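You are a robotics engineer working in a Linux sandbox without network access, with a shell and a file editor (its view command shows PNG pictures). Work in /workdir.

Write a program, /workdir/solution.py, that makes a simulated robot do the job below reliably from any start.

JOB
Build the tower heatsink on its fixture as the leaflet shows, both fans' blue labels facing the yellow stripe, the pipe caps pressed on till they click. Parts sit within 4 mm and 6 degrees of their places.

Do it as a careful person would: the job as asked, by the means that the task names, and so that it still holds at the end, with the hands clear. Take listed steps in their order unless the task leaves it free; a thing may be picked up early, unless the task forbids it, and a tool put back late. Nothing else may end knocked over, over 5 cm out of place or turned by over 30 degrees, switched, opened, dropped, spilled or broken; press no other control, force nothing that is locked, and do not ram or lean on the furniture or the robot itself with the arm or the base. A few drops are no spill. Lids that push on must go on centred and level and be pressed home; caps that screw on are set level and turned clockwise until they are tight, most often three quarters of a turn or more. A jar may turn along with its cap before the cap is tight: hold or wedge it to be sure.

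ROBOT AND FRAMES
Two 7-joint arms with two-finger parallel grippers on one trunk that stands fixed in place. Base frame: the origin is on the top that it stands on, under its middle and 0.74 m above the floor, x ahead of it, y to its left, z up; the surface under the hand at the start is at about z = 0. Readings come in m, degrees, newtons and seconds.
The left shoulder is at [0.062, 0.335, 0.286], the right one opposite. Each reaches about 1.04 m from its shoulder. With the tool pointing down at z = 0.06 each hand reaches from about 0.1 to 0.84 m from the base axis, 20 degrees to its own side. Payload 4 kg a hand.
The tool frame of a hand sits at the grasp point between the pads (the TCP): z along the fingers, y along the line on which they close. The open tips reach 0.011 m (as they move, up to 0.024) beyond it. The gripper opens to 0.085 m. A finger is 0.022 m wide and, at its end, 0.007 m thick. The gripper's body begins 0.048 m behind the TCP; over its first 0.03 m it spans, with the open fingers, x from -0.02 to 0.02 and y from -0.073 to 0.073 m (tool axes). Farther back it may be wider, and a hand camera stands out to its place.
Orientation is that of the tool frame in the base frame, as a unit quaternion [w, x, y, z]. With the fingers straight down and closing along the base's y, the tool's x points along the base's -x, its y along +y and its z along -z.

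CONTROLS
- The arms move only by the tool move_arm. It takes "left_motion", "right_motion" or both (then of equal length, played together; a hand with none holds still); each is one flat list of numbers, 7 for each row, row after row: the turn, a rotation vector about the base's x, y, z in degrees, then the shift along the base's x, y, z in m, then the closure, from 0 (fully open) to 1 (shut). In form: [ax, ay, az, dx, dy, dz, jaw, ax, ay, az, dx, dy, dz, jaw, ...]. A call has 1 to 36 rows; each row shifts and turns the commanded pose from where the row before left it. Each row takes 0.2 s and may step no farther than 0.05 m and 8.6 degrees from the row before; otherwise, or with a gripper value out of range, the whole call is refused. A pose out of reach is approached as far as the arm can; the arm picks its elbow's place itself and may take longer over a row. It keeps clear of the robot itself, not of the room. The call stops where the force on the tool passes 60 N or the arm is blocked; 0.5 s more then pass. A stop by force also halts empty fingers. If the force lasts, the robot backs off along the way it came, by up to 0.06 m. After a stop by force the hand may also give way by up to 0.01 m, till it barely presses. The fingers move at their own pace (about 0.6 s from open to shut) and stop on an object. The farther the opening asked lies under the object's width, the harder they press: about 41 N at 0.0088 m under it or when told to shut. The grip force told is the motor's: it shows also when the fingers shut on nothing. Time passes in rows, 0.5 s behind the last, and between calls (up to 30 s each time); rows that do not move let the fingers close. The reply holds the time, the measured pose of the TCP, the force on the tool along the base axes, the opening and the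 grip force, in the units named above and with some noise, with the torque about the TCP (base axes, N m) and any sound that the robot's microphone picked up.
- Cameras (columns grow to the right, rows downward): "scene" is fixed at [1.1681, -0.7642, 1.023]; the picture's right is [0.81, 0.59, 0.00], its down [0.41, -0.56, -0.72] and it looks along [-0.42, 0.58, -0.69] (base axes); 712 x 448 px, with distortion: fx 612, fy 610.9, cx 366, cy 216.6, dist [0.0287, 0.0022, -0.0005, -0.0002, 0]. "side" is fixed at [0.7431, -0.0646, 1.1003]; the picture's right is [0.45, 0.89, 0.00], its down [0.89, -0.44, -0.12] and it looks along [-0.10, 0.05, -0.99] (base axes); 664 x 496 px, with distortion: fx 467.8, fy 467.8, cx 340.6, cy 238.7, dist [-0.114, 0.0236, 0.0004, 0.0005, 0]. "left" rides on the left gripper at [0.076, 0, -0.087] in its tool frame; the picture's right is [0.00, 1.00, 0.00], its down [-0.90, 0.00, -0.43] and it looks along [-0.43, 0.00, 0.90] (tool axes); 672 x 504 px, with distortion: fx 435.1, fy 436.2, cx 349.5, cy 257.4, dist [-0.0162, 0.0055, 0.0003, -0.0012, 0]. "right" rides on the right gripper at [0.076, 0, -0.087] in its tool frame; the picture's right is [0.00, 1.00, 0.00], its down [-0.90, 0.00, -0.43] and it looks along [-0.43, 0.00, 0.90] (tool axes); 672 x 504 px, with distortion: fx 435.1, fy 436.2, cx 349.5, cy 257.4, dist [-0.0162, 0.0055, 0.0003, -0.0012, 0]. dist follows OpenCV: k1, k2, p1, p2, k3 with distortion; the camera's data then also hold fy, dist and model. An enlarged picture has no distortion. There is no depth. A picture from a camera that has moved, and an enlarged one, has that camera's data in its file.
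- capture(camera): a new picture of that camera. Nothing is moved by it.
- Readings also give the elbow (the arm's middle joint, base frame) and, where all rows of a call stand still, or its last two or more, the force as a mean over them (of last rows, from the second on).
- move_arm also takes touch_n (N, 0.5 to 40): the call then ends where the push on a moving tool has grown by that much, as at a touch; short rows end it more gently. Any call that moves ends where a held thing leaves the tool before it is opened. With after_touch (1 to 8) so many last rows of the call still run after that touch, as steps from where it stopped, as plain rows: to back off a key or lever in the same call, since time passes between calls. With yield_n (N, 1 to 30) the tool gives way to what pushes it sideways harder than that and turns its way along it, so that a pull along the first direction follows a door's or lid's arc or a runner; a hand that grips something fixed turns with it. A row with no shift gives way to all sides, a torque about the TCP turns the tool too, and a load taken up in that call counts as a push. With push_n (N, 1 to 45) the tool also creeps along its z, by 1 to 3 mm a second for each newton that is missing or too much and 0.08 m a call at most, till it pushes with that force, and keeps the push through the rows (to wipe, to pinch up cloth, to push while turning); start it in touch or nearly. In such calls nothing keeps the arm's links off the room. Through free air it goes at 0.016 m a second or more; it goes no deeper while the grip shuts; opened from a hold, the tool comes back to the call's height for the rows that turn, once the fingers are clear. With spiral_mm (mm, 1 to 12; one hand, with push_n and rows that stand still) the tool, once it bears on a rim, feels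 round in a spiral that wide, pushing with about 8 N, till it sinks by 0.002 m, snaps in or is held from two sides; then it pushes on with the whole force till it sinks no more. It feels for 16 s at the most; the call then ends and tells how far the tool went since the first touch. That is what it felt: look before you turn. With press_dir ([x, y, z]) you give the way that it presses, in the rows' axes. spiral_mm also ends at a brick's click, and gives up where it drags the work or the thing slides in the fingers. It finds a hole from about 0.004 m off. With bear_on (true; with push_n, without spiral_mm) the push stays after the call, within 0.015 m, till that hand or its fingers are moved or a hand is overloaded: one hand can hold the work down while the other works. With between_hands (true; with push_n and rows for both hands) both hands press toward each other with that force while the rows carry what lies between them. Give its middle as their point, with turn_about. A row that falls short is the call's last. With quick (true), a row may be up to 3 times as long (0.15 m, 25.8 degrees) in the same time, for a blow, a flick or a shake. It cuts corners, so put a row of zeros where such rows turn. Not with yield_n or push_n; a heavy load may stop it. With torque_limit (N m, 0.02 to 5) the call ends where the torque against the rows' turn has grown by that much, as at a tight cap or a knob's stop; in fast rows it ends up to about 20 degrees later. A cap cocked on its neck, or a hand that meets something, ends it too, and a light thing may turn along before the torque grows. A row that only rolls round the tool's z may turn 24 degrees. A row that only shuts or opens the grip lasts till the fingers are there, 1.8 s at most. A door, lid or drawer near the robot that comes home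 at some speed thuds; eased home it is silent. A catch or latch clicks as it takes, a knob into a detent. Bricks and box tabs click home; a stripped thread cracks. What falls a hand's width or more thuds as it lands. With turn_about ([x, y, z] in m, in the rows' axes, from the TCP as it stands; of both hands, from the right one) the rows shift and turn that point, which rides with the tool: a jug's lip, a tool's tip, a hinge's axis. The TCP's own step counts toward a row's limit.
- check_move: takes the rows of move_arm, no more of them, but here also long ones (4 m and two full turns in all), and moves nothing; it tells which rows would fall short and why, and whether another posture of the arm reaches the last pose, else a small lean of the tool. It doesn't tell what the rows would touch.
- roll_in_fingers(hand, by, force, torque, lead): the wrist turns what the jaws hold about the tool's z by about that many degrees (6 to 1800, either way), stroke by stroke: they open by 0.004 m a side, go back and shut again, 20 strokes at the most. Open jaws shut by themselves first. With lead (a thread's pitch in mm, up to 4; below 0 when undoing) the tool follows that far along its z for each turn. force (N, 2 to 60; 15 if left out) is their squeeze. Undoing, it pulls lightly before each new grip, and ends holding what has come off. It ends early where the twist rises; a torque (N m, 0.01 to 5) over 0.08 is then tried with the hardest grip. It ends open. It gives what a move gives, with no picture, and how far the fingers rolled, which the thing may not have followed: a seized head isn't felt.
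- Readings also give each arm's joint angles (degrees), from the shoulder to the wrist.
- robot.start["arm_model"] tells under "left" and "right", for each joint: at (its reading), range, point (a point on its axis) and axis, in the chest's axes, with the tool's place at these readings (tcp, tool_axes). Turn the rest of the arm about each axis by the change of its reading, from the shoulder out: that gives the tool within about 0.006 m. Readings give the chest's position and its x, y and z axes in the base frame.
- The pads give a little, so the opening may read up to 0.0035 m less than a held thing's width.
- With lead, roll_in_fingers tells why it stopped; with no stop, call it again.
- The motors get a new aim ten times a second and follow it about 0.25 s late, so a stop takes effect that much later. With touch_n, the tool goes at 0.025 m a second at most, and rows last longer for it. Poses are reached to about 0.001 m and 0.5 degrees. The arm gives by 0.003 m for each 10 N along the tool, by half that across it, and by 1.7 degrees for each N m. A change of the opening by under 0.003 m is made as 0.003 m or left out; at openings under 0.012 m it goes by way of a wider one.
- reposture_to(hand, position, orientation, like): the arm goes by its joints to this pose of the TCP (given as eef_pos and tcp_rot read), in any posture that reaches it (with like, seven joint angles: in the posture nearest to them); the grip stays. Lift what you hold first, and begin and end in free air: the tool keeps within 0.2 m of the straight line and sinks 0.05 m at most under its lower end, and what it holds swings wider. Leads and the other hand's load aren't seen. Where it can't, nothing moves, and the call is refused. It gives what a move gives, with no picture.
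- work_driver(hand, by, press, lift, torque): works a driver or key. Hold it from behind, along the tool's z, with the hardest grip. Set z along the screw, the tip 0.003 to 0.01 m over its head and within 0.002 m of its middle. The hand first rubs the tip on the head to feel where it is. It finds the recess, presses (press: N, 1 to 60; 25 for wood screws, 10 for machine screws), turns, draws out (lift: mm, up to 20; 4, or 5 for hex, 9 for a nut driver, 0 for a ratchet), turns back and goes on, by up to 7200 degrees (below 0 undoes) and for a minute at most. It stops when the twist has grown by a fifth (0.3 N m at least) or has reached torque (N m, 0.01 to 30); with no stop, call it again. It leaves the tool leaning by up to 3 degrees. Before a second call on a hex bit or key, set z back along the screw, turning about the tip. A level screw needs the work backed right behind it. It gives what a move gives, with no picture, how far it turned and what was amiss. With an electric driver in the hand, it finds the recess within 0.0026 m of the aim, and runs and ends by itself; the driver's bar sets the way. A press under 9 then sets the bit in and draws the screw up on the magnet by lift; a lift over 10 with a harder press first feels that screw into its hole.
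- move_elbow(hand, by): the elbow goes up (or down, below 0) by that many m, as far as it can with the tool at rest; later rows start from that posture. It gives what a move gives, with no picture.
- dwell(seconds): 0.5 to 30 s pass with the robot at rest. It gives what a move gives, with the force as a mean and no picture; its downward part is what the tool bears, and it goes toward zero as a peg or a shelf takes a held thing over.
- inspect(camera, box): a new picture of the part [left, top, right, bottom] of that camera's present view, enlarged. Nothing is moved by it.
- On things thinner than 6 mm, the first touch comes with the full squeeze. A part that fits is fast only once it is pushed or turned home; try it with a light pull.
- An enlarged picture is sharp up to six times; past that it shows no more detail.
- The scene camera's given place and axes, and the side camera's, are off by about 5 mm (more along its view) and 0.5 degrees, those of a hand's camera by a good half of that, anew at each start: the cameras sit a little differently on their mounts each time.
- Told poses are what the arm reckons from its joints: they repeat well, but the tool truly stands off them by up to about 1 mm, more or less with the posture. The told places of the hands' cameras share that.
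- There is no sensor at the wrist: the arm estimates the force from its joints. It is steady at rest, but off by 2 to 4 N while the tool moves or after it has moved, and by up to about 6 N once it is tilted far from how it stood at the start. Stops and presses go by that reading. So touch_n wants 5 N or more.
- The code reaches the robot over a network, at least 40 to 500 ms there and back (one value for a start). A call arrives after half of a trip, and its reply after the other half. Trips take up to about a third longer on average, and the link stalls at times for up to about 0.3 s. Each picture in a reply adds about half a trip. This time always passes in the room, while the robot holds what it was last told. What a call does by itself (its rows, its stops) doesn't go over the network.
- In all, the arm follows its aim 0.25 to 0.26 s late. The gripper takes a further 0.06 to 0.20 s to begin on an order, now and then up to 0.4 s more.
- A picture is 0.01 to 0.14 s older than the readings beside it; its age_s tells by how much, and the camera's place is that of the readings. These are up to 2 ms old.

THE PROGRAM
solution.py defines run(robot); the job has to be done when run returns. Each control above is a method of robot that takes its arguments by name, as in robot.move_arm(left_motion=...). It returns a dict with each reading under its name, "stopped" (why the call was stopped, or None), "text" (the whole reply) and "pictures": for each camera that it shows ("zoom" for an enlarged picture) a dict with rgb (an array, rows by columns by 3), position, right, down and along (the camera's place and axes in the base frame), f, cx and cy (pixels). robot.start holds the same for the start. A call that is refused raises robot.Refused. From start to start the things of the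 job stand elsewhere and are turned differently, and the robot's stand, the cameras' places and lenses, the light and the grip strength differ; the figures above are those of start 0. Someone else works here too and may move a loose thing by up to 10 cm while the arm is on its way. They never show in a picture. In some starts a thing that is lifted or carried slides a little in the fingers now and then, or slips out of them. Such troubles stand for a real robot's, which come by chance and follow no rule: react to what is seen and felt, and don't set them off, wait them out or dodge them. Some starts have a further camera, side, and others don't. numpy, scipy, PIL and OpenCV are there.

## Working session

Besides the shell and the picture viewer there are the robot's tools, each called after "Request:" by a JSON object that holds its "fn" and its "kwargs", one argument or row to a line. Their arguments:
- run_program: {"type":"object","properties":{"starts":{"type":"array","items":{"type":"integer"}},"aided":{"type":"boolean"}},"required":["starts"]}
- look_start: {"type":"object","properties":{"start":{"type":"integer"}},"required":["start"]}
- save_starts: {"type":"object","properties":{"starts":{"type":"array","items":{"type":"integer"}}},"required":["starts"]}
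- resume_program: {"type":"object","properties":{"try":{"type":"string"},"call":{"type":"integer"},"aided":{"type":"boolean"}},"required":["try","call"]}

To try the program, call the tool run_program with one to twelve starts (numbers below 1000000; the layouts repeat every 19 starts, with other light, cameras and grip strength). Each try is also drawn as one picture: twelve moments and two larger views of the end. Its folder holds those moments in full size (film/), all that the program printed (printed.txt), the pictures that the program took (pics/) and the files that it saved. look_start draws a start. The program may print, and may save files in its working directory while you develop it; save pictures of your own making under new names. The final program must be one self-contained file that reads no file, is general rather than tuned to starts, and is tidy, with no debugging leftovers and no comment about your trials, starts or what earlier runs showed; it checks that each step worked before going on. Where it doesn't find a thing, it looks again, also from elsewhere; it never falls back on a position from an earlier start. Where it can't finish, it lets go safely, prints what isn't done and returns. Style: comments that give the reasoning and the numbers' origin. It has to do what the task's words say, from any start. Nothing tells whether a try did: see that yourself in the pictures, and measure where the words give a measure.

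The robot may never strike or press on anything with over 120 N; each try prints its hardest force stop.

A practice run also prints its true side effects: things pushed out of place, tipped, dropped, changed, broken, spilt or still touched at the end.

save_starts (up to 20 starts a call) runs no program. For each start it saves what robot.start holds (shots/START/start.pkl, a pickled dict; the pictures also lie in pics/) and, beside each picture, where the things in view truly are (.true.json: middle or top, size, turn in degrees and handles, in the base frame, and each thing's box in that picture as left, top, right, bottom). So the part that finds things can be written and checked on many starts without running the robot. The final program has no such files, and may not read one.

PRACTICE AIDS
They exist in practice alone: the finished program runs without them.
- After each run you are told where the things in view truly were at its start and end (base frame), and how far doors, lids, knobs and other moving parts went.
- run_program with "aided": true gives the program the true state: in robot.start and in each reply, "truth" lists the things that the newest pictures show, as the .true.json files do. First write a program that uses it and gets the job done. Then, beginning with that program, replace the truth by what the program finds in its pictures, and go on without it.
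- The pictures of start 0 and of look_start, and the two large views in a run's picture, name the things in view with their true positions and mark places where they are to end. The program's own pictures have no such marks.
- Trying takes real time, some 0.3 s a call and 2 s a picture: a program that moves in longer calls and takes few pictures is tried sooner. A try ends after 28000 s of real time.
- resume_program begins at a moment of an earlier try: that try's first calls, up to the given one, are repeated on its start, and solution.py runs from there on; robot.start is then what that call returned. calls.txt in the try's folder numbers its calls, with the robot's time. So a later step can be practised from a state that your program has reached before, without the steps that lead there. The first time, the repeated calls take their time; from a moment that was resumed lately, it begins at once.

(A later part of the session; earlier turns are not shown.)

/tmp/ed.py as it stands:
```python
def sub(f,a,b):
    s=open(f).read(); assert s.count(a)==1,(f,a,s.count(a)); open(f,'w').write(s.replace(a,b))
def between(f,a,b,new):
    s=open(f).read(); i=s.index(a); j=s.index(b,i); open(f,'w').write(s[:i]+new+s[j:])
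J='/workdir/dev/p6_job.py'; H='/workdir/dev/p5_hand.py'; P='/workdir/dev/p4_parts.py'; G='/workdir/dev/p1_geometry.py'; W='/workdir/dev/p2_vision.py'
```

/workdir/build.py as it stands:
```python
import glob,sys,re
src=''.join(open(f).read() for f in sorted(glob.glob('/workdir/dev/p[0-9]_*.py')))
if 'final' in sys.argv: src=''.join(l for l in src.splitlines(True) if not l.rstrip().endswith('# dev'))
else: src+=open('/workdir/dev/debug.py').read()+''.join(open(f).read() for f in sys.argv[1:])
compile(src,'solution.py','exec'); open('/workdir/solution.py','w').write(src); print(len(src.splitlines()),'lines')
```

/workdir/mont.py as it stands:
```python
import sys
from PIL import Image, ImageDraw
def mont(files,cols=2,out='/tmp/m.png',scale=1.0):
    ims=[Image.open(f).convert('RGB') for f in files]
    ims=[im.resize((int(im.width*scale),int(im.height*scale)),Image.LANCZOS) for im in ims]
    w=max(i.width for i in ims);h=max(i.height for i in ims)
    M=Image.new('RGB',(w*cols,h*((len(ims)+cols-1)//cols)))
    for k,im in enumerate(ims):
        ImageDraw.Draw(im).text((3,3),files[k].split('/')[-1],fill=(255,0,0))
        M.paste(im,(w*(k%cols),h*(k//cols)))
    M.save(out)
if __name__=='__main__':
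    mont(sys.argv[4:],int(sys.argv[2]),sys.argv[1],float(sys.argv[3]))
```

Request:
{"fn": "resume_program", "kwargs": {
  "try": "081_start126",
  "call": 576
}}

```text
start 126: the program ran to its end; ended at 1592 s after 66 calls; force stops 0; side effects: none; picture: runs/087_start126/film.png
truly, at the start (base frame, m): base block middle [0.635, -0.195, 0.018], turned 90.0 degrees; spring bracket middle [0.56, -0.195, 0.021], turned 90.0 degrees; fan cradle middle [0.445, -0.19, 0.021], turned 90.0 degrees; tower fan middle [0.62, 0.35, 0.046], turned 90.0 degrees; tower fan middle [0.535, 0.35, 0.046], turned 90.0 degrees; fin pack middle [0.631, 0.19, 0.013], turned 90.0 degrees; fin pack middle [0.557, 0.19, 0.013], turned 90.0 degrees; fin pack middle [0.483, 0.19, 0.013], turned 90.0 degrees; fin pack middle [0.409, 0.19, 0.013], turned 90.0 degrees; fin pack middle [0.435, 0.35, 0.013], turned 90.0 degrees; top cover middle [0.46, -0.35, 0.015], turned 90.0 degrees; short heat pipe middle [0.57, -0.41, 0.082], turned 90.0 degrees; short heat pipe middle [0.57, -0.37, 0.082], turned 90.0 degrees; short heat pipe middle [0.57, -0.33, 0.082], turned 90.0 degrees; short heat pipe middle [0.57, -0.29, 0.082], turned 90.0 degrees; pipe cap middle [0.635, -0.41, 0.017], turned 90.0 degrees
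truly, at the end (base frame, m): base block middle [0.55, 0.0, 0.03], turned 90.0 degrees; spring bracket middle [0.55, -0.001, 0.049], turned 90.0 degrees; fan cradle middle [0.551, 0.0, 0.06], turned 91.0 degrees; tower fan middle [0.586, 0.001, 0.102], turned 91.0 degrees; tower fan middle [0.516, 0.0, 0.102], turned 91.0 degrees; fin pack middle [0.551, 0.0, 0.135], turned 91.0 degrees; fin pack middle [0.551, 0.0, 0.079], turned 91.0 degrees; fin pack middle [0.551, 0.0, 0.121], turned 91.0 degrees; fin pack middle [0.551, 0.0, 0.107], turned 91.0 degrees; fin pack middle [0.551, 0.0, 0.093], turned 91.0 degrees; top cover middle [0.551, 0.0, 0.145], turned 91.0 degrees; short heat pipe middle [0.551, -0.011, 0.098], turned 102.0 degrees; short heat pipe middle [0.551, -0.033, 0.098], turned 101.0 degrees; pipe cap middle [0.55, 0.033, 0.166], turned 90.0 degrees; pipe cap middle [0.55, 0.011, 0.166], turned 104.0 degrees; pipe cap middle [0.635, -0.33, 0.017], turned 90.0 degrees
Setback: after the drop
```

```bash
cd /workdir && python3 build.py final && awk 'length>120{print FILENAME": "FNR}' solution.py; grep -n -i -E "log\(|log_|# dev|six\(|quality\(|pickle|open\(|trial|start [0-9]|earlier" solution.py; cat dev/p1_geometry.py dev/p3_fixture.py; sed -n '/def take_after_study/,/def close_on/p' solution.py
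python3 - <<'EOF'
import ast,re
src=open('/workdir/solution.py').read()
t=ast.parse(src)
names=set()
for n in ast.walk(t):
    if isinstance(n,(ast.FunctionDef,ast.ClassDef)): names.add(n.name)
for n in t.body:
    if isinstance(n,ast.Assign):
        for x in ast.walk(n.targets[0]):
            if isinstance(x,ast.Name): names.add(x.id)
    if isinstance(n,(ast.Import,ast.ImportFrom)):
        for a in n.names: names.add(a.asname or a.name)
print([n for n in names if len(re.findall(r'\b'+n+r'\b',src))<2])
EOF
```

```text
1567 lines
492:    best = np.argmax(np.log(found + 1).sum(1))
"""Builds the tower heatsink on its fixture.

The order is the leaflet's: base block, four heat pipes, spring bracket, fan cradle, five fin packs,
two fans (labels toward the yellow stripe), top cover, and four pipe caps pressed on till they click.

The holes leave only about 0.4 mm round the pipes, so each hand's camera is first calibrated on the
fixture.  Then every part goes through the same steps: it is found from above, measured from close by,
taken, measured again in the fingers, lowered to its seat by touch, and looked at in its place.
All measuring is done by fitting a part's known outline to the edges in a picture.  A part that has
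been moved or has slipped is searched for again, and stood up if it has fallen over.
"""

import copy
from collections import defaultdict

import numpy as np
from scipy import fft, ndimage, optimize
from scipy.spatial.transform import Rotation

MM = 0.001
X, Y, Z = np.eye(3)

# ------------------------------------------------------------------ poses
# A pose is a 4 x 4 matrix.  Angles are in degrees and lengths in m, unless marked as mm.

DOWN = np.diag([-1.0, 1.0, -1.0])       # the tool's axes with the fingers straight down


def turn(vector):
    return Rotation.from_rotvec(vector, degrees=True).as_matrix()


def turn_vector(matrix):
    return Rotation.from_matrix(matrix).as_rotvec(degrees=True)


def unit(v):
    return v / np.maximum(np.linalg.norm(v, axis=-1, keepdims=True), 1e-12)


def pose(position=(0, 0, 0), rotation=np.eye(3)):
    T = np.eye(4)
    T[:3, :3], T[:3, 3] = rotation, position
    return T


def flat_pose(position, yaw):
    return pose(position, turn(Z * yaw))


def inverse(T):
    return pose(-T[:3, :3].T @ T[:3, 3], T[:3, :3].T)


def apply(T, points):
    return np.asarray(points, float) @ T[:3, :3].T + T[:3, 3]


def shifted(T, shift):
    return pose(T[:3, 3] + shift, T[:3, :3])


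def yaw_of(T):
    return np.degrees(np.arctan2(T[1, 0], T[0, 0]))


def wrap(angle, period=360.0):
    return (angle + period / 2) % period - period / 2


def attitude(yaw, lean=0.0):
    """Fingers down.  The camera is on the side -x at yaw 0, -y at 90, +x at 180 and +y at 270.
    A lean tips the fingers toward the camera's side; at 25 degrees the camera looks straight down."""
    return turn(Z * yaw) @ DOWN @ turn(Y * lean)


def to_angles(R, middle):
    """A tool attitude as (swing about x, swing about y, yaw).  The yaw is counted within half a turn
    of the middle of the wrist's range, so going straight between two triples never passes its stop."""
    axis = np.cross(-Z, R[:, 2])
    swing = unit(axis) * np.degrees(np.arctan2(np.linalg.norm(axis), -R[2, 2]))
    return np.array([swing[0], swing[1], middle + wrap(yaw_of(turn(-swing) @ R @ DOWN) - middle)])


def from_angles(angles):
    return turn([angles[0], angles[1], 0]) @ attitude(angles[2])


# ------------------------------------------------------------------ the gripper (from its data sheet)

OPEN = 0.085
CAMERA = pose([0.076, 0, -0.0875], turn(Y * -25.5) @ np.array([[0, -1, 0], [1, 0, 0], [0, 0, 1.0]]))


def facing(point, rotation, distance):
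    """The tool's pose, in this attitude, at which its camera looks at the point from that far."""
    camera = pose(rotation=rotation) @ CAMERA
    return pose(point - camera[:3, 2] * distance - camera[:3, 3], rotation)


def tip_reach(width):
    """How far the fingertips stand beyond the TCP.  They swing on links 57 mm long, which gives
    the stated 11 mm when open and 24 mm when shut."""
    across = 0.0376 - (OPEN - width) / 2
    return min(0.024, 0.011 + np.sqrt(0.05715 ** 2 - across ** 2) - 0.043)


def finger_boxes(width):
    """Boxes (low corner, high corner; tool frame) round the pads and the links behind them."""
    tip, half = tip_reach(width), width / 2
    boxes = []
    for low, high in (([-0.0118, half - 0.001, tip - 0.039], [0.0118, half + 0.015, tip + 0.001]),
                      ([-0.016, half, tip - 0.06], [0.016, half + 0.035, tip - 0.037]),
                      ([-0.021, 0, -0.1], [0.021, 0.073, -0.048])):
        boxes += [(low, high), ([low[0], -high[1], low[2]], [high[0], -low[1], high[2]])]
    return np.array(boxes)


def hand_balls(width):
    """Balls (centre in the tool's frame, radius) round the knuckles, the palm, the wrist and the camera."""
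    return np.array([[0, s * (width / 2 + 0.018), -0.035, 0.02] for s in (-1, 1)]
                    + [[0, s * 0.03, -0.065, 0.03] for s in (-1, 1)]
                    + [[0, 0, -0.11, 0.045], [0, 0, -0.17, 0.05], [0, 0, -0.25, 0.06], [0.076, 0, -0.1, 0.033]])


# ------------------------------------------------------------------ the fixture

FIXTURE_TOP = 0.018
FIXTURE = fixed_outline(sides(69.3, 79.3) + [segment([57.3, -75, 0], [57.3, 75, 0])] * 2)
STRIPE = segment([63, -70, 0], [63, 70, 0], 10)[0]
SOCKETS = np.array([[x * 25.3, y * 31.5, 6.0] for x in (-1, 1) for y in (-1, 1)]) * MM


def find_fixture(view):
    """The fixture's pose to a few mm: the middle of its top, x toward the yellow stripe."""
    for guess in scan(view, FIXTURE, FIXTURE_TOP, np.arange(0, 180, 2), 0.2)[:5]:
        for T in (guess, guess @ flat_pose([0, 0, 0], 180)):
            r, g, b = np.median(view.colour(view.project(apply(T, STRIPE))), 0)
            if b < 0.7 * min(r, g) and r > 0.8 * g:
                return Fit([view], FIXTURE, T, [5, 5, 0, 0, 0, 3], reaches=(4.0, 2.0)).pose
    return None


def find_sockets(view, guess):
    """The dark hex sockets of the four locator screws, as pixels; None unless all four are clear."""
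    radius = 0.85 * MM / view.pixel_size(guess[:3, 3])
    grey = view.rgb.mean(-1)
    darkness = ndimage.gaussian_filter(ndimage.grey_closing(grey, size=int(3 * radius) | 1) - grey, radius / 2)
    poses = variations(guess, guess, x=(9, 0.5), y=(9, 0.5), z=(6, 3), rz=(2, 0.5))
    points = SOCKETS @ poses[:, :3, :3].transpose(0, 2, 1) + poses[:, None, :3, 3]
    pixels = view.project(points)
    found = ndimage.map_coordinates(darkness, [pixels[..., 1], pixels[..., 0]], order=1)
    best = np.argmax(np.log(found + 1).sum(1))
    if found[best].min() < 8 or not view.sees(points[best]).all():
        return None
    centres = []
    for centre in pixels[best]:
        for _ in range(4):
            near = np.round(centre) + np.mgrid[-12:13, -12:13].reshape(2, -1).T
            level, away = view.colour(near).mean(-1), np.linalg.norm(near - centre, axis=1) / radius
            dark, light = level[away < 1.7].min(), np.median(level[(away > 1.7) & (away < 2.3)])
            weight = np.maximum(0.3 * dark + 0.7 * light - level, 0) * (away < 1.7) + 1e-9
            centre = weight @ near / weight.sum()
        centres.append(centre)
    return np.array(centres)


def calibrate(sightings, guess):
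    """Where the camera truly sits on the hand, from the sockets as seen in several postures.
    Gives that correction, the fixture's pose as this arm reckons it, and the misfit in mm."""
    def unknowns(v):
        return pose(v[:3] * MM, turn(v[3:6])), guess @ flat_pose(v[6:9] * MM, v[9])

    def misfit(v):
        mount, fixture = unknowns(v)
        points, errors = apply(fixture, SOCKETS), []
        for view, pixels in sightings:
            view.pose = view.tool @ CAMERA @ mount
            errors.append((view.project(points) - pixels) * view.pixel_size(points)[:, None] / MM)
        return np.ravel(errors)

    # Sockets are seen to 0.15 mm; the mount is good to 3 mm and 0.4 degrees, the height to 1 mm.
    spread = np.array([3, 3, 3, 0.4, 0.4, 0.4, 20, 20, 1, 5])
    v = optimize.least_squares(lambda v: np.concatenate([misfit(v) / 0.15, v / spread]), np.zeros(10),
                               loss="soft_l1", f_scale=2).x
    return (*unknowns(v), np.sqrt(np.mean(misfit(v) ** 2)))
    def take_after_study(self, kind, hand, seen):
        """The long way, for a part that has been dropped or moved."""
        hand.withdraw(0.12, rest=0)         # before the fingers open
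        part, views = self.study(kind, hand, seen)
        if kind is FAN and part is not None:
            kind, part = self.read_fan(hand, part)
        if kind is LYING_FAN and part is not None:
            part = top_side(views, part)
        if part is None or not self.grasp(kind, hand, part, 4 * MM):
            return False
        shifts = ways_out(views, part) if kind is LYING_PIPE else []
        if shifts:
            for shift in shifts:
                if not hand.feel(shifted(hand.aim, shift + Z * 0.002), 3 * MM, 9):
                    break
            hand.let_go()
            raise Setback("the heat pipe had to be drawn out from under another part")
        return True

    def grasp(self, kind, hand, seen, agree):
        """Takes a part, unless a last look from just above finds it more than `agree` off or
        something is in the fingers' way at every grip."""
        for part, grip, tool in self.holds(kind, hand, seen):
            back = part[:3, 2] * (grip.depth + 0.015)
            if not hand.reach(shifted(part @ tool, back), grip.opening):
                continue
            fit, _ = self.spot(kind, hand, part)
            again = fit.pose
            there = kind is LYING_PIPE or kind.matches(fit, 0.8)        # the fingers hide some of it, or most of a pipe
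            if not there or np.linalg.norm(again[:3, 3] - part[:3, 3]) > agree:
                return False
            hand.settle(shifted(again @ tool, back))
            if hand.feel(again @ tool, 3 * MM, 9) and hand.offset(again @ tool)[0] > grip.short:
                hand.go(shifted(hand.pose, back), step=5 * MM)
                continue
            self.close_on(kind, hand, again, grip, tool)
            return True
        return False

    def close_on(self, kind, hand, part, grip, tool):
['run']
```

```bash
cd /workdir && python3 - <<'EOF'
exec(open('/tmp/ed.py').read())
sub(G,"the gripper (from its data sheet)","the gripper, by the robot's stated figures")
EOF
python3 build.py final && cp solution.py old/final_088.py
```

```text
1567 lines
```

Request:
{"fn": "run_program", "kwargs": {
  "starts": [159,160,161,162,163,164,165,166,167,168,169,170]
}}

```text
start 159: the program ran to its end; ended at 1265 s after 506 calls; force stops 0; side effects: none; picture: runs/088_start159/film.png
truly, at the start (base frame, m): base block middle [0.635, -0.195, 0.018], turned 90.0 degrees; spring bracket middle [0.56, -0.195, 0.021], turned 90.0 degrees; fan cradle middle [0.445, -0.19, 0.021], turned 90.0 degrees; tower fan middle [0.62, 0.362, 0.046], turned 89.0 degrees; tower fan middle [0.535, 0.363, 0.046], turned 89.0 degrees; fin pack middle [0.629, 0.202, 0.013], turned 89.0 degrees; fin pack middle [0.555, 0.203, 0.013], turned 89.0 degrees; fin pack middle [0.481, 0.204, 0.013], turned 89.0 degrees; fin pack middle [0.407, 0.205, 0.013], turned 89.0 degrees; fin pack middle [0.435, 0.365, 0.013], turned 89.0 degrees; top cover middle [0.46, -0.35, 0.015], turned 90.0 degrees; short heat pipe middle [0.57, -0.41, 0.082], turned 90.0 degrees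; short heat pipe middle [0.57, -0.37, 0.082], turned 90.0 degrees; short heat pipe middle [0.57, -0.33, 0.082], turned 90.0 degrees; short heat pipe middle [0.57, -0.29, 0.082], turned 90.0 degrees; pipe cap middle [0.635, -0.41, 0.017], turned 90.0 degrees
truly, at the end (base frame, m): base block middle [0.55, 0.001, 0.03], turned 90.0 degrees; spring bracket middle [0.55, 0.0, 0.049], turned 90.0 degrees; fan cradle middle [0.55, 0.0, 0.06], turned 90.0 degrees; tower fan middle [0.586, 0.001, 0.102], turned 90.0 degrees; tower fan middle [0.516, 0.0, 0.102], turned 90.0 degrees; fin pack middle [0.55, 0.0, 0.135], turned 90.0 degrees; fin pack middle [0.55, 0.0, 0.093], turned 90.0 degrees; fin pack middle [0.55, 0.0, 0.121], turned 90.0 degrees; fin pack middle [0.55, 0.0, 0.107], turned 90.0 degrees; fin pack middle [0.55, 0.0, 0.079], turned 90.0 degrees; top cover middle [0.55, 0.0, 0.145], turned 90.0 degrees; short heat pipe middle [0.55, -0.01, 0.098], turned 101.0 degrees; short heat pipe middle [0.55, -0.033, 0.098], turned 101.0 degrees; short heat pipe middle [0.55, 0.034, 0.098], turned 101.0 degrees; short heat pipe middle [0.55, 0.012, 0.098], turned 101.0 degrees; pipe cap middle [0.55, 0.034, 0.166], turned 91.0 degrees
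The heatsink is built.

start 160: the program ran to its end; ended at 1980 s after 769 calls; force stops 0; side effects: none; picture: runs/088_start160/film.png
truly, at the start (base frame, m): base block middle [0.585, -0.245, 0.018], turned 90.0 degrees; spring bracket middle [0.51, -0.245, 0.021], turned 90.0 degrees; fan cradle middle [0.395, -0.24, 0.021], turned 90.0 degrees; tower fan middle [0.57, 0.31, 0.046], turned 90.0 degrees; tower fan middle [0.485, 0.31, 0.046], turned 90.0 degrees; fin pack middle [0.581, 0.15, 0.013], turned 90.0 degrees; fin pack middle [0.507, 0.15, 0.013], turned 90.0 degrees; fin pack middle [0.433, 0.15, 0.013], turned 90.0 degrees; fin pack middle [0.359, 0.149, 0.013], turned 90.0 degrees; fin pack middle [0.385, 0.31, 0.013], turned 90.0 degrees; top cover middle [0.41, -0.4, 0.015], turned 90.0 degrees; short heat pipe middle [0.52, -0.46, 0.082], turned 90.0 degrees; short heat pipe middle [0.52, -0.42, 0.082], turned 90.0 degrees; short heat pipe middle [0.52, -0.38, 0.082], turned 90.0 degrees; short heat pipe middle [0.52, -0.34, 0.082], turned 90.0 degrees; pipe cap middle [0.585, -0.46, 0.017], turned 90.0 degrees
truly, at the end (base frame, m): base block middle [0.5, -0.05, 0.03], turned 90.0 degrees; spring bracket middle [0.5, -0.05, 0.049], turned 90.0 degrees; fan cradle middle [0.5, -0.051, 0.06], turned 90.0 degrees; tower fan middle [0.465, -0.051, 0.102], turned 90.0 degrees; tower fan middle [0.535, -0.051, 0.102], turned 90.0 degrees; fin pack middle [0.5, -0.051, 0.121], turned 90.0 degrees; fin pack middle [0.5, -0.05, 0.079], turned 90.0 degrees; fin pack middle [0.5, -0.05, 0.107], turned 90.0 degrees; fin pack middle [0.5, -0.051, 0.135], turned 90.0 degrees; fin pack middle [0.5, -0.05, 0.093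], turned 90.0 degrees; top cover middle [0.5, -0.051, 0.145], turned 90.0 degrees; short heat pipe middle [0.5, -0.084, 0.098], turned 102.0 degrees; short heat pipe middle [0.5, -0.061, 0.098], turned 101.0 degrees; short heat pipe middle [0.5, -0.018, 0.098], turned 116.0 degrees; short heat pipe middle [0.5, -0.039, 0.098], turned 102.0 degrees; pipe cap middle [0.5, -0.084, 0.166], turned 90.0 degrees
Setback: the fan slipped out of the fingers
Setback: the fan slipped out of the fingers
Setback: the fan had to be set down for a better grip
Setback: the fingers did not close on the fan
Setback: the left arm was held up (out of reach)
Setback: the fan slipped out of the fingers
Setback: the left arm was held up (out of reach)
Setback: the fan had to be set down for a better grip
The heatsink is built.

start 161: the program ran to its end; ended at 1091 s after 503 calls; force stops 0; side effects: none; picture: runs/088_start161/film.png
truly, at the start (base frame, m): base block middle [0.585, -0.195, 0.018], turned 90.0 degrees; spring bracket middle [0.51, -0.195, 0.021], turned 90.0 degrees; fan cradle middle [0.395, -0.19, 0.021], turned 90.0 degrees; tower fan middle [0.57, 0.35, 0.046], turned 90.0 degrees; tower fan middle [0.485, 0.35, 0.046], turned 90.0 degrees; fin pack middle [0.581, 0.19, 0.013], turned 90.0 degrees; fin pack middle [0.507, 0.19, 0.013], turned 90.0 degrees; fin pack middle [0.433, 0.19, 0.013], turned 90.0 degrees; fin pack middle [0.359, 0.19, 0.013], turned 90.0 degrees; fin pack middle [0.385, 0.35, 0.013], turned 90.0 degrees; top cover middle [0.41, -0.35, 0.015], turned 90.0 degrees; short heat pipe middle [0.52, -0.41, 0.082], turned 90.0 degrees; short heat pipe middle [0.52, -0.37, 0.082], turned 90.0 degrees; short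 heat pipe middle [0.52, -0.33, 0.082], turned 90.0 degrees; short heat pipe middle [0.52, -0.29, 0.082], turned 90.0 degrees; pipe cap middle [0.585, -0.41, 0.017], turned 90.0 degrees
truly, at the end (base frame, m): base block middle [0.5, 0.0, 0.03], turned 90.0 degrees; spring bracket middle [0.501, 0.0, 0.049], turned 89.0 degrees; fan cradle middle [0.501, 0.0, 0.06], turned 90.0 degrees; tower fan middle [0.536, 0.0, 0.102], turned 90.0 degrees; tower fan middle [0.466, 0.0, 0.102], turned 90.0 degrees; fin pack middle [0.501, 0.0, 0.107], turned 90.0 degrees; fin pack middle [0.501, 0.0, 0.135], turned 90.0 degrees; fin pack middle [0.501, 0.0, 0.121], turned 90.0 degrees; fin pack middle [0.501, 0.0, 0.093], turned 90.0 degrees; fin pack middle [0.501, 0.0, 0.079], turned 90.0 degrees; top cover middle [0.501, 0.0, 0.145], turned 90.0 degrees; short heat pipe middle [0.5, -0.033, 0.098], turned 79.0 degrees; short heat pipe middle [0.501, -0.011, 0.098], turned 80.0 degrees; short heat pipe middle [0.5, 0.033, 0.098], turned 102.0 degrees; short heat pipe middle [0.5, 0.011, 0.098], turned 102.0 degrees; pipe cap middle [0.5, -0.033, 0.166], turned 98.0 degrees
The heatsink is built.

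start 162: the program ran to its end; ended at 1079 s after 499 calls; force stops 0; side effects: none; picture: runs/088_start162/film.png
truly, at the start (base frame, m): base block middle [0.585, -0.195, 0.018], turned 90.0 degrees; spring bracket middle [0.51, -0.195, 0.021], turned 90.0 degrees; fan cradle middle [0.395, -0.19, 0.021], turned 90.0 degrees; tower fan middle [0.57, 0.35, 0.046], turned 90.0 degrees; tower fan middle [0.485, 0.35, 0.046], turned 90.0 degrees; fin pack middle [0.581, 0.19, 0.013], turned 90.0 degrees; fin pack middle [0.507, 0.19, 0.013], turned 90.0 degrees; fin pack middle [0.433, 0.19, 0.013], turned 90.0 degrees; fin pack middle [0.359, 0.19, 0.013], turned 90.0 degrees; fin pack middle [0.385, 0.35, 0.013], turned 90.0 degrees; top cover middle [0.41, -0.35, 0.015], turned 90.0 degrees; short heat pipe middle [0.52, -0.41, 0.082], turned 90.0 degrees; short heat pipe middle [0.52, -0.37, 0.082], turned 90.0 degrees; short heat pipe middle [0.52, -0.33, 0.082], turned 90.0 degrees; short heat pipe middle [0.52, -0.29, 0.082], turned 90.0 degrees; pipe cap middle [0.585, -0.41, 0.017], turned 90.0 degrees
truly, at the end (base frame, m): base block middle [0.5, 0.0, 0.03], turned 90.0 degrees; spring bracket middle [0.501, 0.001, 0.049], turned 90.0 degrees; fan cradle middle [0.5, 0.001, 0.06], turned 90.0 degrees; tower fan middle [0.535, 0.001, 0.102], turned 90.0 degrees; tower fan middle [0.465, 0.0, 0.102], turned 90.0 degrees; fin pack middle [0.5, 0.001, 0.079], turned 90.0 degrees; fin pack middle [0.5, 0.001, 0.121], turned 90.0 degrees; fin pack middle [0.5, 0.001, 0.135], turned 90.0 degrees; fin pack middle [0.5, 0.001, 0.107], turned 90.0 degrees; fin pack middle [0.5, 0.001, 0.093], turned 90.0 degrees; top cover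 middle [0.5, 0.001, 0.145], turned 90.0 degrees; short heat pipe middle [0.5, -0.032, 0.098], turned 101.0 degrees; short heat pipe middle [0.5, -0.01, 0.098], turned 101.0 degrees; short heat pipe middle [0.5, 0.034, 0.098], turned 101.0 degrees; short heat pipe middle [0.5, 0.012, 0.098], turned 101.0 degrees; pipe cap middle [0.5, 0.012, 0.166], turned 90.0 degrees
The heatsink is built.

start 163: the program ran to its end; ended at 1062 s after 495 calls; force stops 0; side effects: none; picture: runs/088_start163/film.png
truly, at the start (base frame, m): base block middle [0.585, -0.195, 0.018], turned 90.0 degrees; spring bracket middle [0.51, -0.195, 0.021], turned 90.0 degrees; fan cradle middle [0.395, -0.19, 0.021], turned 90.0 degrees; tower fan middle [0.57, 0.35, 0.046], turned 90.0 degrees; tower fan middle [0.485, 0.35, 0.046], turned 90.0 degrees; fin pack middle [0.581, 0.19, 0.013], turned 90.0 degrees; fin pack middle [0.507, 0.19, 0.013], turned 90.0 degrees; fin pack middle [0.433, 0.19, 0.013], turned 90.0 degrees; fin pack middle [0.359, 0.19, 0.013], turned 90.0 degrees; fin pack middle [0.385, 0.35, 0.013], turned 90.0 degrees; top cover middle [0.41, -0.35, 0.015], turned 90.0 degrees; short heat pipe middle [0.52, -0.41, 0.082], turned 90.0 degrees; short heat pipe middle [0.52, -0.37, 0.082], turned 90.0 degrees; short heat pipe middle [0.52, -0.33, 0.082], turned 90.0 degrees; short heat pipe middle [0.52, -0.29, 0.082], turned 90.0 degrees; pipe cap middle [0.585, -0.41, 0.017], turned 90.0 degrees
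truly, at the end (base frame, m): base block middle [0.5, 0.0, 0.03], turned 90.0 degrees; spring bracket middle [0.501, 0.0, 0.049], turned 90.0 degrees; fan cradle middle [0.5, 0.0, 0.06], turned 90.0 degrees; tower fan middle [0.535, 0.0, 0.102], turned 90.0 degrees; tower fan middle [0.465, 0.001, 0.102], turned 90.0 degrees; fin pack middle [0.5, 0.0, 0.121], turned 90.0 degrees; fin pack middle [0.5, 0.0, 0.093], turned 90.0 degrees; fin pack middle [0.5, 0.0, 0.135], turned 90.0 degrees; fin pack middle [0.5, 0.0, 0.107], turned 90.0 degrees; fin pack middle [0.5, 0.0, 0.079], turned 90.0 degrees; top cover middle [0.5, 0.0, 0.145], turned 90.0 degrees; short heat pipe middle [0.5, -0.011, 0.098], turned 101.0 degrees; short heat pipe middle [0.501, -0.033, 0.098], turned 102.0 degrees; short heat pipe middle [0.5, 0.033, 0.098], turned 102.0 degrees; short heat pipe middle [0.5, 0.011, 0.098], turned 101.0 degrees; pipe cap middle [0.501, -0.033, 0.166], turned 90.0 degrees
The heatsink is built.

start 164: the program ran to its end; ended at 1222 s after 516 calls; force stops 0; side effects: none; picture: runs/088_start164/film.png
truly, at the start (base frame, m): base block middle [0.635, -0.195, 0.018], turned 90.0 degrees; spring bracket middle [0.56, -0.195, 0.021], turned 90.0 degrees; fan cradle middle [0.445, -0.19, 0.021], turned 90.0 degrees; tower fan middle [0.62, 0.35, 0.046], turned 90.0 degrees; tower fan middle [0.535, 0.35, 0.046], turned 90.0 degrees; fin pack middle [0.631, 0.19, 0.013], turned 90.0 degrees; fin pack middle [0.557, 0.19, 0.013], turned 90.0 degrees; fin pack middle [0.483, 0.19, 0.013], turned 90.0 degrees; fin pack middle [0.409, 0.19, 0.013], turned 90.0 degrees; fin pack middle [0.435, 0.35, 0.013], turned 90.0 degrees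; top cover middle [0.46, -0.35, 0.015], turned 90.0 degrees; short heat pipe middle [0.57, -0.41, 0.082], turned 90.0 degrees; short heat pipe middle [0.57, -0.37, 0.082], turned 90.0 degrees; short heat pipe middle [0.57, -0.33, 0.082], turned 90.0 degrees; short heat pipe middle [0.57, -0.29, 0.082], turned 90.0 degrees; pipe cap middle [0.635, -0.41, 0.017], turned 90.0 degrees
truly, at the end (base frame, m): base block middle [0.55, 0.0, 0.03], turned 90.0 degrees; spring bracket middle [0.55, 0.0, 0.049], turned 90.0 degrees; fan cradle middle [0.55, 0.0, 0.06], turned 90.0 degrees; tower fan middle [0.586, 0.0, 0.102], turned 90.0 degrees; tower fan middle [0.515, 0.0, 0.102], turned 90.0 degrees; fin pack middle [0.55, 0.0, 0.093], turned 90.0 degrees; fin pack middle [0.55, 0.0, 0.135], turned 90.0 degrees; fin pack middle [0.55, 0.0, 0.107], turned 90.0 degrees; fin pack middle [0.55, 0.0, 0.079], turned 90.0 degrees; fin pack middle [0.55, 0.0, 0.121], turned 90.0 degrees; top cover middle [0.55, 0.0, 0.145], turned 90.0 degrees; short heat pipe middle [0.55, -0.033, 0.098], turned 101.0 degrees; short heat pipe middle [0.55, -0.011, 0.098], turned 101.0 degrees; short heat pipe middle [0.55, 0.033, 0.098], turned 101.0 degrees; short heat pipe middle [0.55, 0.011, 0.098], turned 101.0 degrees; pipe cap middle [0.55, -0.033, 0.166], turned 90.0 degrees
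The heatsink is built.

start 165: the program ran to its end; ended at 1186 s after 523 calls; force stops 0; side effects: none; picture: runs/088_start165/film.png
truly, at the start (base frame, m): base block middle [0.585, -0.245, 0.018], turned 90.0 degrees; spring bracket middle [0.51, -0.245, 0.021], turned 90.0 degrees; fan cradle middle [0.395, -0.24, 0.021], turned 90.0 degrees; tower fan middle [0.57, 0.3, 0.046], turned 90.0 degrees; tower fan middle [0.485, 0.3, 0.046], turned 90.0 degrees; fin pack middle [0.581, 0.14, 0.013], turned 90.0 degrees; fin pack middle [0.507, 0.14, 0.013], turned 90.0 degrees; fin pack middle [0.433, 0.14, 0.013], turned 90.0 degrees; fin pack middle [0.359, 0.14, 0.013], turned 90.0 degrees; fin pack middle [0.385, 0.3, 0.013], turned 90.0 degrees; top cover middle [0.41, -0.4, 0.015], turned 90.0 degrees; short heat pipe middle [0.52, -0.46, 0.082], turned 90.0 degrees; short heat pipe middle [0.52, -0.42, 0.082], turned 90.0 degrees; short heat pipe middle [0.52, -0.38, 0.082], turned 90.0 degrees; short heat pipe middle [0.52, -0.34, 0.082], turned 90.0 degrees; pipe cap middle [0.585, -0.46, 0.017], turned 90.0 degrees
truly, at the end (base frame, m): base block middle [0.5, -0.05, 0.03], turned 90.0 degrees; spring bracket middle [0.501, -0.05, 0.049], turned 90.0 degrees; fan cradle middle [0.5, -0.05, 0.06], turned 90.0 degrees; tower fan middle [0.535, -0.051, 0.102], turned 90.0 degrees; tower fan middle [0.466, -0.051, 0.102], turned 90.0 degrees; fin pack middle [0.5, -0.051, 0.093], turned 90.0 degrees; fin pack middle [0.5, -0.051, 0.121], turned 90.0 degrees; fin pack middle [0.5, -0.051, 0.135], turned 90.0 degrees; fin pack middle [0.5, -0.051, 0.079], turned 90.0 degrees; fin pack middle [0.5, -0.05, 0.107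], turned 90.0 degrees; top cover middle [0.5, -0.051, 0.145], turned 90.0 degrees; short heat pipe middle [0.501, -0.083, 0.098], turned 101.0 degrees; short heat pipe middle [0.501, -0.061, 0.098], turned 101.0 degrees; short heat pipe middle [0.5, -0.017, 0.098], turned 101.0 degrees; short heat pipe middle [0.5, -0.039, 0.098], turned 101.0 degrees; pipe cap middle [0.5, -0.039, 0.166], turned 90.0 degrees
The heatsink is built.

start 166: the program ran to its end; ended at 312 s after 126 calls; force stops 0; side effects: none; picture: runs/088_start166/film.png
truly, at the start (base frame, m): base block middle [0.585, -0.195, 0.018], turned 90.0 degrees; spring bracket middle [0.51, -0.195, 0.021], turned 90.0 degrees; fan cradle middle [0.395, -0.19, 0.021], turned 90.0 degrees; tower fan middle [0.57, 0.35, 0.046], turned 90.0 degrees; tower fan middle [0.485, 0.35, 0.046], turned 90.0 degrees; fin pack middle [0.581, 0.19, 0.013], turned 90.0 degrees; fin pack middle [0.507, 0.19, 0.013], turned 90.0 degrees; fin pack middle [0.433, 0.19, 0.013], turned 90.0 degrees; fin pack middle [0.359, 0.19, 0.013], turned 90.0 degrees; fin pack middle [0.385, 0.35, 0.013], turned 90.0 degrees; top cover middle [0.41, -0.35, 0.015], turned 90.0 degrees; short heat pipe middle [0.52, -0.41, 0.082], turned 90.0 degrees; short heat pipe middle [0.52, -0.37, 0.082], turned 90.0 degrees; short heat pipe middle [0.52, -0.33, 0.082], turned 90.0 degrees; short heat pipe middle [0.52, -0.29, 0.082], turned 90.0 degrees; pipe cap middle [0.585, -0.41, 0.017], turned 90.0 degrees
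truly, at the end (base frame, m): base block middle [0.585, -0.195, 0.018], turned 90.0 degrees; spring bracket middle [0.51, -0.195, 0.021], turned 90.0 degrees; fan cradle middle [0.395, -0.19, 0.021], turned 90.0 degrees; tower fan middle [0.57, 0.35, 0.046], turned 90.0 degrees; tower fan middle [0.485, 0.35, 0.046], turned 90.0 degrees; fin pack middle [0.581, 0.19, 0.013], turned 90.0 degrees; fin pack middle [0.507, 0.19, 0.013], turned 90.0 degrees; fin pack middle [0.433, 0.19, 0.013], turned 90.0 degrees; fin pack middle [0.359, 0.19, 0.013], turned 90.0 degrees; fin pack middle [0.385, 0.35, 0.013], turned 90.0 degrees; top cover middle [0.41, -0.35, 0.015], turned 90.0 degrees; short heat pipe middle [0.52, -0.41, 0.082], turned 90.0 degrees; short heat pipe middle [0.52, -0.37, 0.082], turned 90.0 degrees; short heat pipe middle [0.52, -0.33, 0.082], turned 90.0 degrees; short heat pipe middle [0.52, -0.29, 0.082], turned 90.0 degrees; pipe cap middle [0.585, -0.41, 0.017], turned 90.0 degrees
Not finished: the right camera could not be calibrated on the fixture.  Not built in: base block, heat pipe, heat pipe, heat pipe, heat pipe, spring bracket, fan cradle, fin pack, fin pack, fin pack, fin pack, fin pack, fan, fan, top cover, pipe cap, pipe cap, pipe cap, pipe cap

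start 167: the program ran to its end; ended at 1152 s after 521 calls; force stops 0; side effects: none; picture: runs/088_start167/film.png
truly, at the start (base frame, m): base block middle [0.585, -0.245, 0.018], turned 90.0 degrees; spring bracket middle [0.51, -0.245, 0.021], turned 90.0 degrees; fan cradle middle [0.395, -0.24, 0.021], turned 90.0 degrees; tower fan middle [0.568, 0.317, 0.046], turned 91.0 degrees; tower fan middle [0.483, 0.315, 0.046], turned 91.0 degrees; fin pack middle [0.583, 0.157, 0.013], turned 91.0 degrees; fin pack middle [0.509, 0.155, 0.013], turned 91.0 degrees; fin pack middle [0.435, 0.154, 0.013], turned 91.0 degrees; fin pack middle [0.362, 0.152, 0.013], turned 91.0 degrees; fin pack middle [0.383, 0.312, 0.013], turned 91.0 degrees; top cover middle [0.41, -0.4, 0.015], turned 90.0 degrees; short heat pipe middle [0.52, -0.46, 0.082], turned 90.0 degrees; short heat pipe middle [0.52, -0.42, 0.082], turned 90.0 degrees; short heat pipe middle [0.52, -0.38, 0.082], turned 90.0 degrees; short heat pipe middle [0.52, -0.34, 0.082], turned 90.0 degrees; pipe cap middle [0.585, -0.46, 0.017], turned 90.0 degrees
truly, at the end (base frame, m): base block middle [0.5, -0.05, 0.03], turned 90.0 degrees; spring bracket middle [0.5, -0.05, 0.049], turned 90.0 degrees; fan cradle middle [0.499, -0.05, 0.06], turned 90.0 degrees; tower fan middle [0.534, -0.051, 0.102], turned 90.0 degrees; tower fan middle [0.464, -0.05, 0.102], turned 90.0 degrees; fin pack middle [0.499, -0.051, 0.135], turned 90.0 degrees; fin pack middle [0.499, -0.051, 0.107], turned 90.0 degrees; fin pack middle [0.499, -0.051, 0.121], turned 90.0 degrees; fin pack middle [0.499, -0.05, 0.093], turned 90.0 degrees; fin pack middle [0.499, -0.05, 0.079], turned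 90.0 degrees; top cover middle [0.499, -0.051, 0.145], turned 89.0 degrees; short heat pipe middle [0.499, -0.061, 0.098], turned 101.0 degrees; short heat pipe middle [0.499, -0.083, 0.098], turned 101.0 degrees; short heat pipe middle [0.5, -0.017, 0.098], turned 101.0 degrees; short heat pipe middle [0.5, -0.039, 0.098], turned 101.0 degrees; pipe cap middle [0.499, -0.039, 0.166], turned 90.0 degrees
The heatsink is built.

start 168: the program ran to its end; ended at 1090 s after 502 calls; force stops 0; side effects: none; picture: runs/088_start168/film.png
truly, at the start (base frame, m): base block middle [0.585, -0.245, 0.018], turned 90.0 degrees; spring bracket middle [0.51, -0.245, 0.021], turned 90.0 degrees; fan cradle middle [0.395, -0.24, 0.021], turned 90.0 degrees; tower fan middle [0.57, 0.3, 0.046], turned 90.0 degrees; tower fan middle [0.485, 0.3, 0.046], turned 90.0 degrees; fin pack middle [0.581, 0.14, 0.013], turned 90.0 degrees; fin pack middle [0.507, 0.14, 0.013], turned 90.0 degrees; fin pack middle [0.433, 0.14, 0.013], turned 90.0 degrees; fin pack middle [0.359, 0.14, 0.013], turned 90.0 degrees; fin pack middle [0.385, 0.3, 0.013], turned 90.0 degrees; top cover middle [0.41, -0.4, 0.015], turned 90.0 degrees; short heat pipe middle [0.52, -0.46, 0.082], turned 90.0 degrees; short heat pipe middle [0.52, -0.42, 0.082], turned 90.0 degrees; short heat pipe middle [0.52, -0.38, 0.082], turned 90.0 degrees; short heat pipe middle [0.52, -0.34, 0.082], turned 90.0 degrees; pipe cap middle [0.585, -0.46, 0.017], turned 90.0 degrees
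truly, at the end (base frame, m): base block middle [0.5, -0.05, 0.03], turned 90.0 degrees; spring bracket middle [0.5, -0.051, 0.049], turned 89.0 degrees; fan cradle middle [0.5, -0.051, 0.06], turned 90.0 degrees; tower fan middle [0.536, -0.051, 0.102], turned 90.0 degrees; tower fan middle [0.465, -0.051, 0.102], turned 90.0 degrees; fin pack middle [0.5, -0.05, 0.135], turned 90.0 degrees; fin pack middle [0.5, -0.051, 0.079], turned 90.0 degrees; fin pack middle [0.5, -0.05, 0.121], turned 90.0 degrees; fin pack middle [0.5, -0.05, 0.107], turned 90.0 degrees; fin pack middle [0.5, -0.051, 0.093], turned 90.0 degrees; top cover middle [0.5, -0.05, 0.145], turned 90.0 degrees; short heat pipe middle [0.5, -0.083, 0.098], turned 101.0 degrees; short heat pipe middle [0.5, -0.061, 0.098], turned 101.0 degrees; short heat pipe middle [0.5, -0.017, 0.098], turned 101.0 degrees; short heat pipe middle [0.5, -0.039, 0.098], turned 101.0 degrees; pipe cap middle [0.5, -0.017, 0.166], turned 90.0 degrees
The heatsink is built.

start 169: the program ran to its end; ended at 1137 s after 525 calls; force stops 0; side effects: none; picture: runs/088_start169/film.png
truly, at the start (base frame, m): base block middle [0.585, -0.195, 0.018], turned 90.0 degrees; spring bracket middle [0.51, -0.195, 0.021], turned 90.0 degrees; fan cradle middle [0.395, -0.19, 0.021], turned 90.0 degrees; tower fan middle [0.567, 0.366, 0.046], turned 91.0 degrees; tower fan middle [0.482, 0.365, 0.046], turned 91.0 degrees; fin pack middle [0.581, 0.207, 0.013], turned 91.0 degrees; fin pack middle [0.507, 0.205, 0.013], turned 91.0 degrees; fin pack middle [0.433, 0.204, 0.013], turned 91.0 degrees; fin pack middle [0.359, 0.203, 0.013], turned 91.0 degrees; fin pack middle [0.382,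 0.363, 0.013], turned 91.0 degrees; top cover middle [0.41, -0.35, 0.015], turned 90.0 degrees; short heat pipe middle [0.52, -0.41, 0.082], turned 90.0 degrees; short heat pipe middle [0.52, -0.37, 0.082], turned 90.0 degrees; short heat pipe middle [0.52, -0.33, 0.082], turned 90.0 degrees; short heat pipe middle [0.52, -0.29, 0.082], turned 90.0 degrees; pipe cap middle [0.585, -0.41, 0.017], turned 90.0 degrees
truly, at the end (base frame, m): base block middle [0.5, 0.0, 0.03], turned 90.0 degrees; spring bracket middle [0.501, 0.001, 0.049], turned 90.0 degrees; fan cradle middle [0.501, 0.0, 0.06], turned 90.0 degrees; tower fan middle [0.536, 0.001, 0.102], turned 90.0 degrees; tower fan middle [0.466, 0.001, 0.102], turned 90.0 degrees; fin pack middle [0.501, 0.0, 0.107], turned 90.0 degrees; fin pack middle [0.501, 0.0, 0.079], turned 90.0 degrees; fin pack middle [0.501, 0.0, 0.135], turned 90.0 degrees; fin pack middle [0.501, 0.0, 0.093], turned 90.0 degrees; fin pack middle [0.501, 0.0, 0.121], turned 90.0 degrees; top cover middle [0.501, 0.0, 0.145], turned 90.0 degrees; short heat pipe middle [0.5, -0.033, 0.098], turned 101.0 degrees; short heat pipe middle [0.501, -0.011, 0.098], turned 101.0 degrees; short heat pipe middle [0.5, 0.033, 0.098], turned 101.0 degrees; short heat pipe middle [0.5, 0.011, 0.098], turned 101.0 degrees; pipe cap middle [0.5, 0.011, 0.166], turned 90.0 degrees
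Setback: the fan slipped out of the fingers
The heatsink is built.

start 170: the program ran to its end; ended at 1112 s after 514 calls; force stops 0; side effects: none; picture: runs/088_start170/film.png
truly, at the start (base frame, m): base block middle [0.585, -0.245, 0.018], turned 90.0 degrees; spring bracket middle [0.51, -0.245, 0.021], turned 90.0 degrees; fan cradle middle [0.395, -0.24, 0.021], turned 90.0 degrees; tower fan middle [0.57, 0.3, 0.046], turned 90.0 degrees; tower fan middle [0.485, 0.3, 0.046], turned 90.0 degrees; fin pack middle [0.581, 0.14, 0.013], turned 90.0 degrees; fin pack middle [0.507, 0.14, 0.013], turned 90.0 degrees; fin pack middle [0.433, 0.14, 0.013], turned 90.0 degrees; fin pack middle [0.359, 0.14, 0.013], turned 90.0 degrees; fin pack middle [0.385, 0.3, 0.013], turned 90.0 degrees; top cover middle [0.41, -0.4, 0.015], turned 90.0 degrees; short heat pipe middle [0.52, -0.46, 0.082], turned 90.0 degrees; short heat pipe middle [0.52, -0.42, 0.082], turned 90.0 degrees; short heat pipe middle [0.52, -0.38, 0.082], turned 90.0 degrees; short heat pipe middle [0.52, -0.34, 0.082], turned 90.0 degrees; pipe cap middle [0.585, -0.46, 0.017], turned 90.0 degrees
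truly, at the end (base frame, m): base block middle [0.501, -0.05, 0.03], turned 90.0 degrees; spring bracket middle [0.501, -0.05, 0.049], turned 89.0 degrees; fan cradle middle [0.501, -0.05, 0.06], turned 90.0 degrees; tower fan middle [0.536, -0.05, 0.102], turned 90.0 degrees; tower fan middle [0.465, -0.05, 0.102], turned 90.0 degrees; fin pack middle [0.5, -0.05, 0.135], turned 90.0 degrees; fin pack middle [0.501, -0.05, 0.093], turned 90.0 degrees; fin pack middle [0.5, -0.05, 0.121], turned 90.0 degrees; fin pack middle [0.501, -0.05, 0.107], turned 90.0 degrees; fin pack middle [0.501, -0.05, 0.079], turned 90.0 degrees; top cover middle [0.5, -0.05, 0.145], turned 90.0 degrees; short heat pipe middle [0.501, -0.061, 0.098], turned 101.0 degrees; short heat pipe middle [0.501, -0.083, 0.098], turned 101.0 degrees; short heat pipe middle [0.501, -0.017, 0.098], turned 101.0 degrees; short heat pipe middle [0.501, -0.039, 0.098], turned 101.0 degrees; pipe cap middle [0.501, -0.083, 0.166], turned 87.0 degrees
The heatsink is built.
```

```bash
cd /workdir && ls runs/088_start166 runs/088_start166/pics | head -90; grep -n -v move_arm runs/088_start166/calls.txt | cut -c1-140 | head -60
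```

```text
runs/088_start166:
calls.txt
film
film.png
pics
printed.txt
solution.py

runs/088_start166/pics:
000_left.json
000_left.png
000_right.json
000_right.png
000_scene.json
000_scene.png
000_side.json
000_side.png
010_left.json
010_left.png
014_zoom.json
014_zoom.png
018_zoom.json
018_zoom.png
022_zoom.json
022_zoom.png
026_zoom.json
026_zoom.png
030_zoom.json
030_zoom.png
034_zoom.json
034_zoom.png
039_zoom.json
039_zoom.png
043_zoom.json
043_zoom.png
047_zoom.json
047_zoom.png
051_zoom.json
051_zoom.png
055_zoom.json
055_zoom.png
059_zoom.json
059_zoom.png
064_zoom.json
064_zoom.png
068_zoom.json
068_zoom.png
072_zoom.json
072_zoom.png
075_zoom.json
075_zoom.png
079_zoom.json
079_zoom.png
083_zoom.json
083_zoom.png
089_zoom.json
089_zoom.png
093_zoom.json
093_zoom.png
096_zoom.json
096_zoom.png
100_zoom.json
100_zoom.png
103_zoom.json
103_zoom.png
107_zoom.json
107_zoom.png
112_zoom.json
112_zoom.png
116_zoom.json
116_zoom.png
119_zoom.json
119_zoom.png
123_zoom.json
123_zoom.png
126_zoom.json
126_zoom.png
130_zoom.json
130_zoom.png
134_zoom.json
134_zoom.png
138_zoom.json
138_zoom.png
141_zoom.json
141_zoom.png
145_zoom.json
145_zoom.png
148_zoom.json
148_zoom.png
152_zoom.json
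3:3 10.8 s reposture_to
6:6 22.7 s reposture_to
8:8 27.1 s capture
11:11 36.2 s inspect
14:14 44.1 s inspect
17:17 51.9 s inspect
20:20 56.8 s inspect
23:23 62.6 s inspect
26:26 68.1 s inspect
30:30 80.4 s inspect
33:33 88.2 s inspect
36:36 96.0 s inspect
39:39 101.2 s inspect
42:42 107.0 s inspect
45:45 112.6 s inspect
49:49 124.6 s inspect
52:52 132.4 s inspect
55:55 140.3 s inspect
58:58 145.3 s inspect
61:61 151.2 s inspect
64:64 156.8 s inspect
66:66 161.9 s reposture_to
69:69 170.0 s inspect
72:72 178.4 s inspect
75:75 186.9 s inspect
78:78 192.7 s inspect
81:81 199.3 s inspect
84:84 205.7 s inspect
88:88 218.8 s inspect
91:91 227.2 s inspect
94:94 235.8 s inspect
97:97 241.5 s inspect
100:100 248.1 s inspect
103:103 254.5 s inspect
107:107 267.5 s inspect
110:110 276.1 s inspect
113:113 284.7 s inspect
116:116 290.5 s inspect
119:119 297.1 s inspect
122:122 303.7 s inspect
126:126 312.2 s reposture_to
```

```bash
cd /workdir/runs/088_start166/pics && ls *zoom.png | wc -l && python3 /workdir/mont.py /tmp/o.png 6 0.45 $(ls *zoom.png | sed -n '1,6p;13,36p') && cat 089_zoom.json
```

```text
36
{"position": [0.5008, -0.1288, 0.2736], "right": [-1.0, -0.0051, 0.0036], "down": [-0.0031, 0.9044, 0.4267], "along": [-0.0054, 0.4266, -0.9044], "f": 1370.7, "cx": 341.9, "cy": 252.5, "age_s": 0.1}
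```

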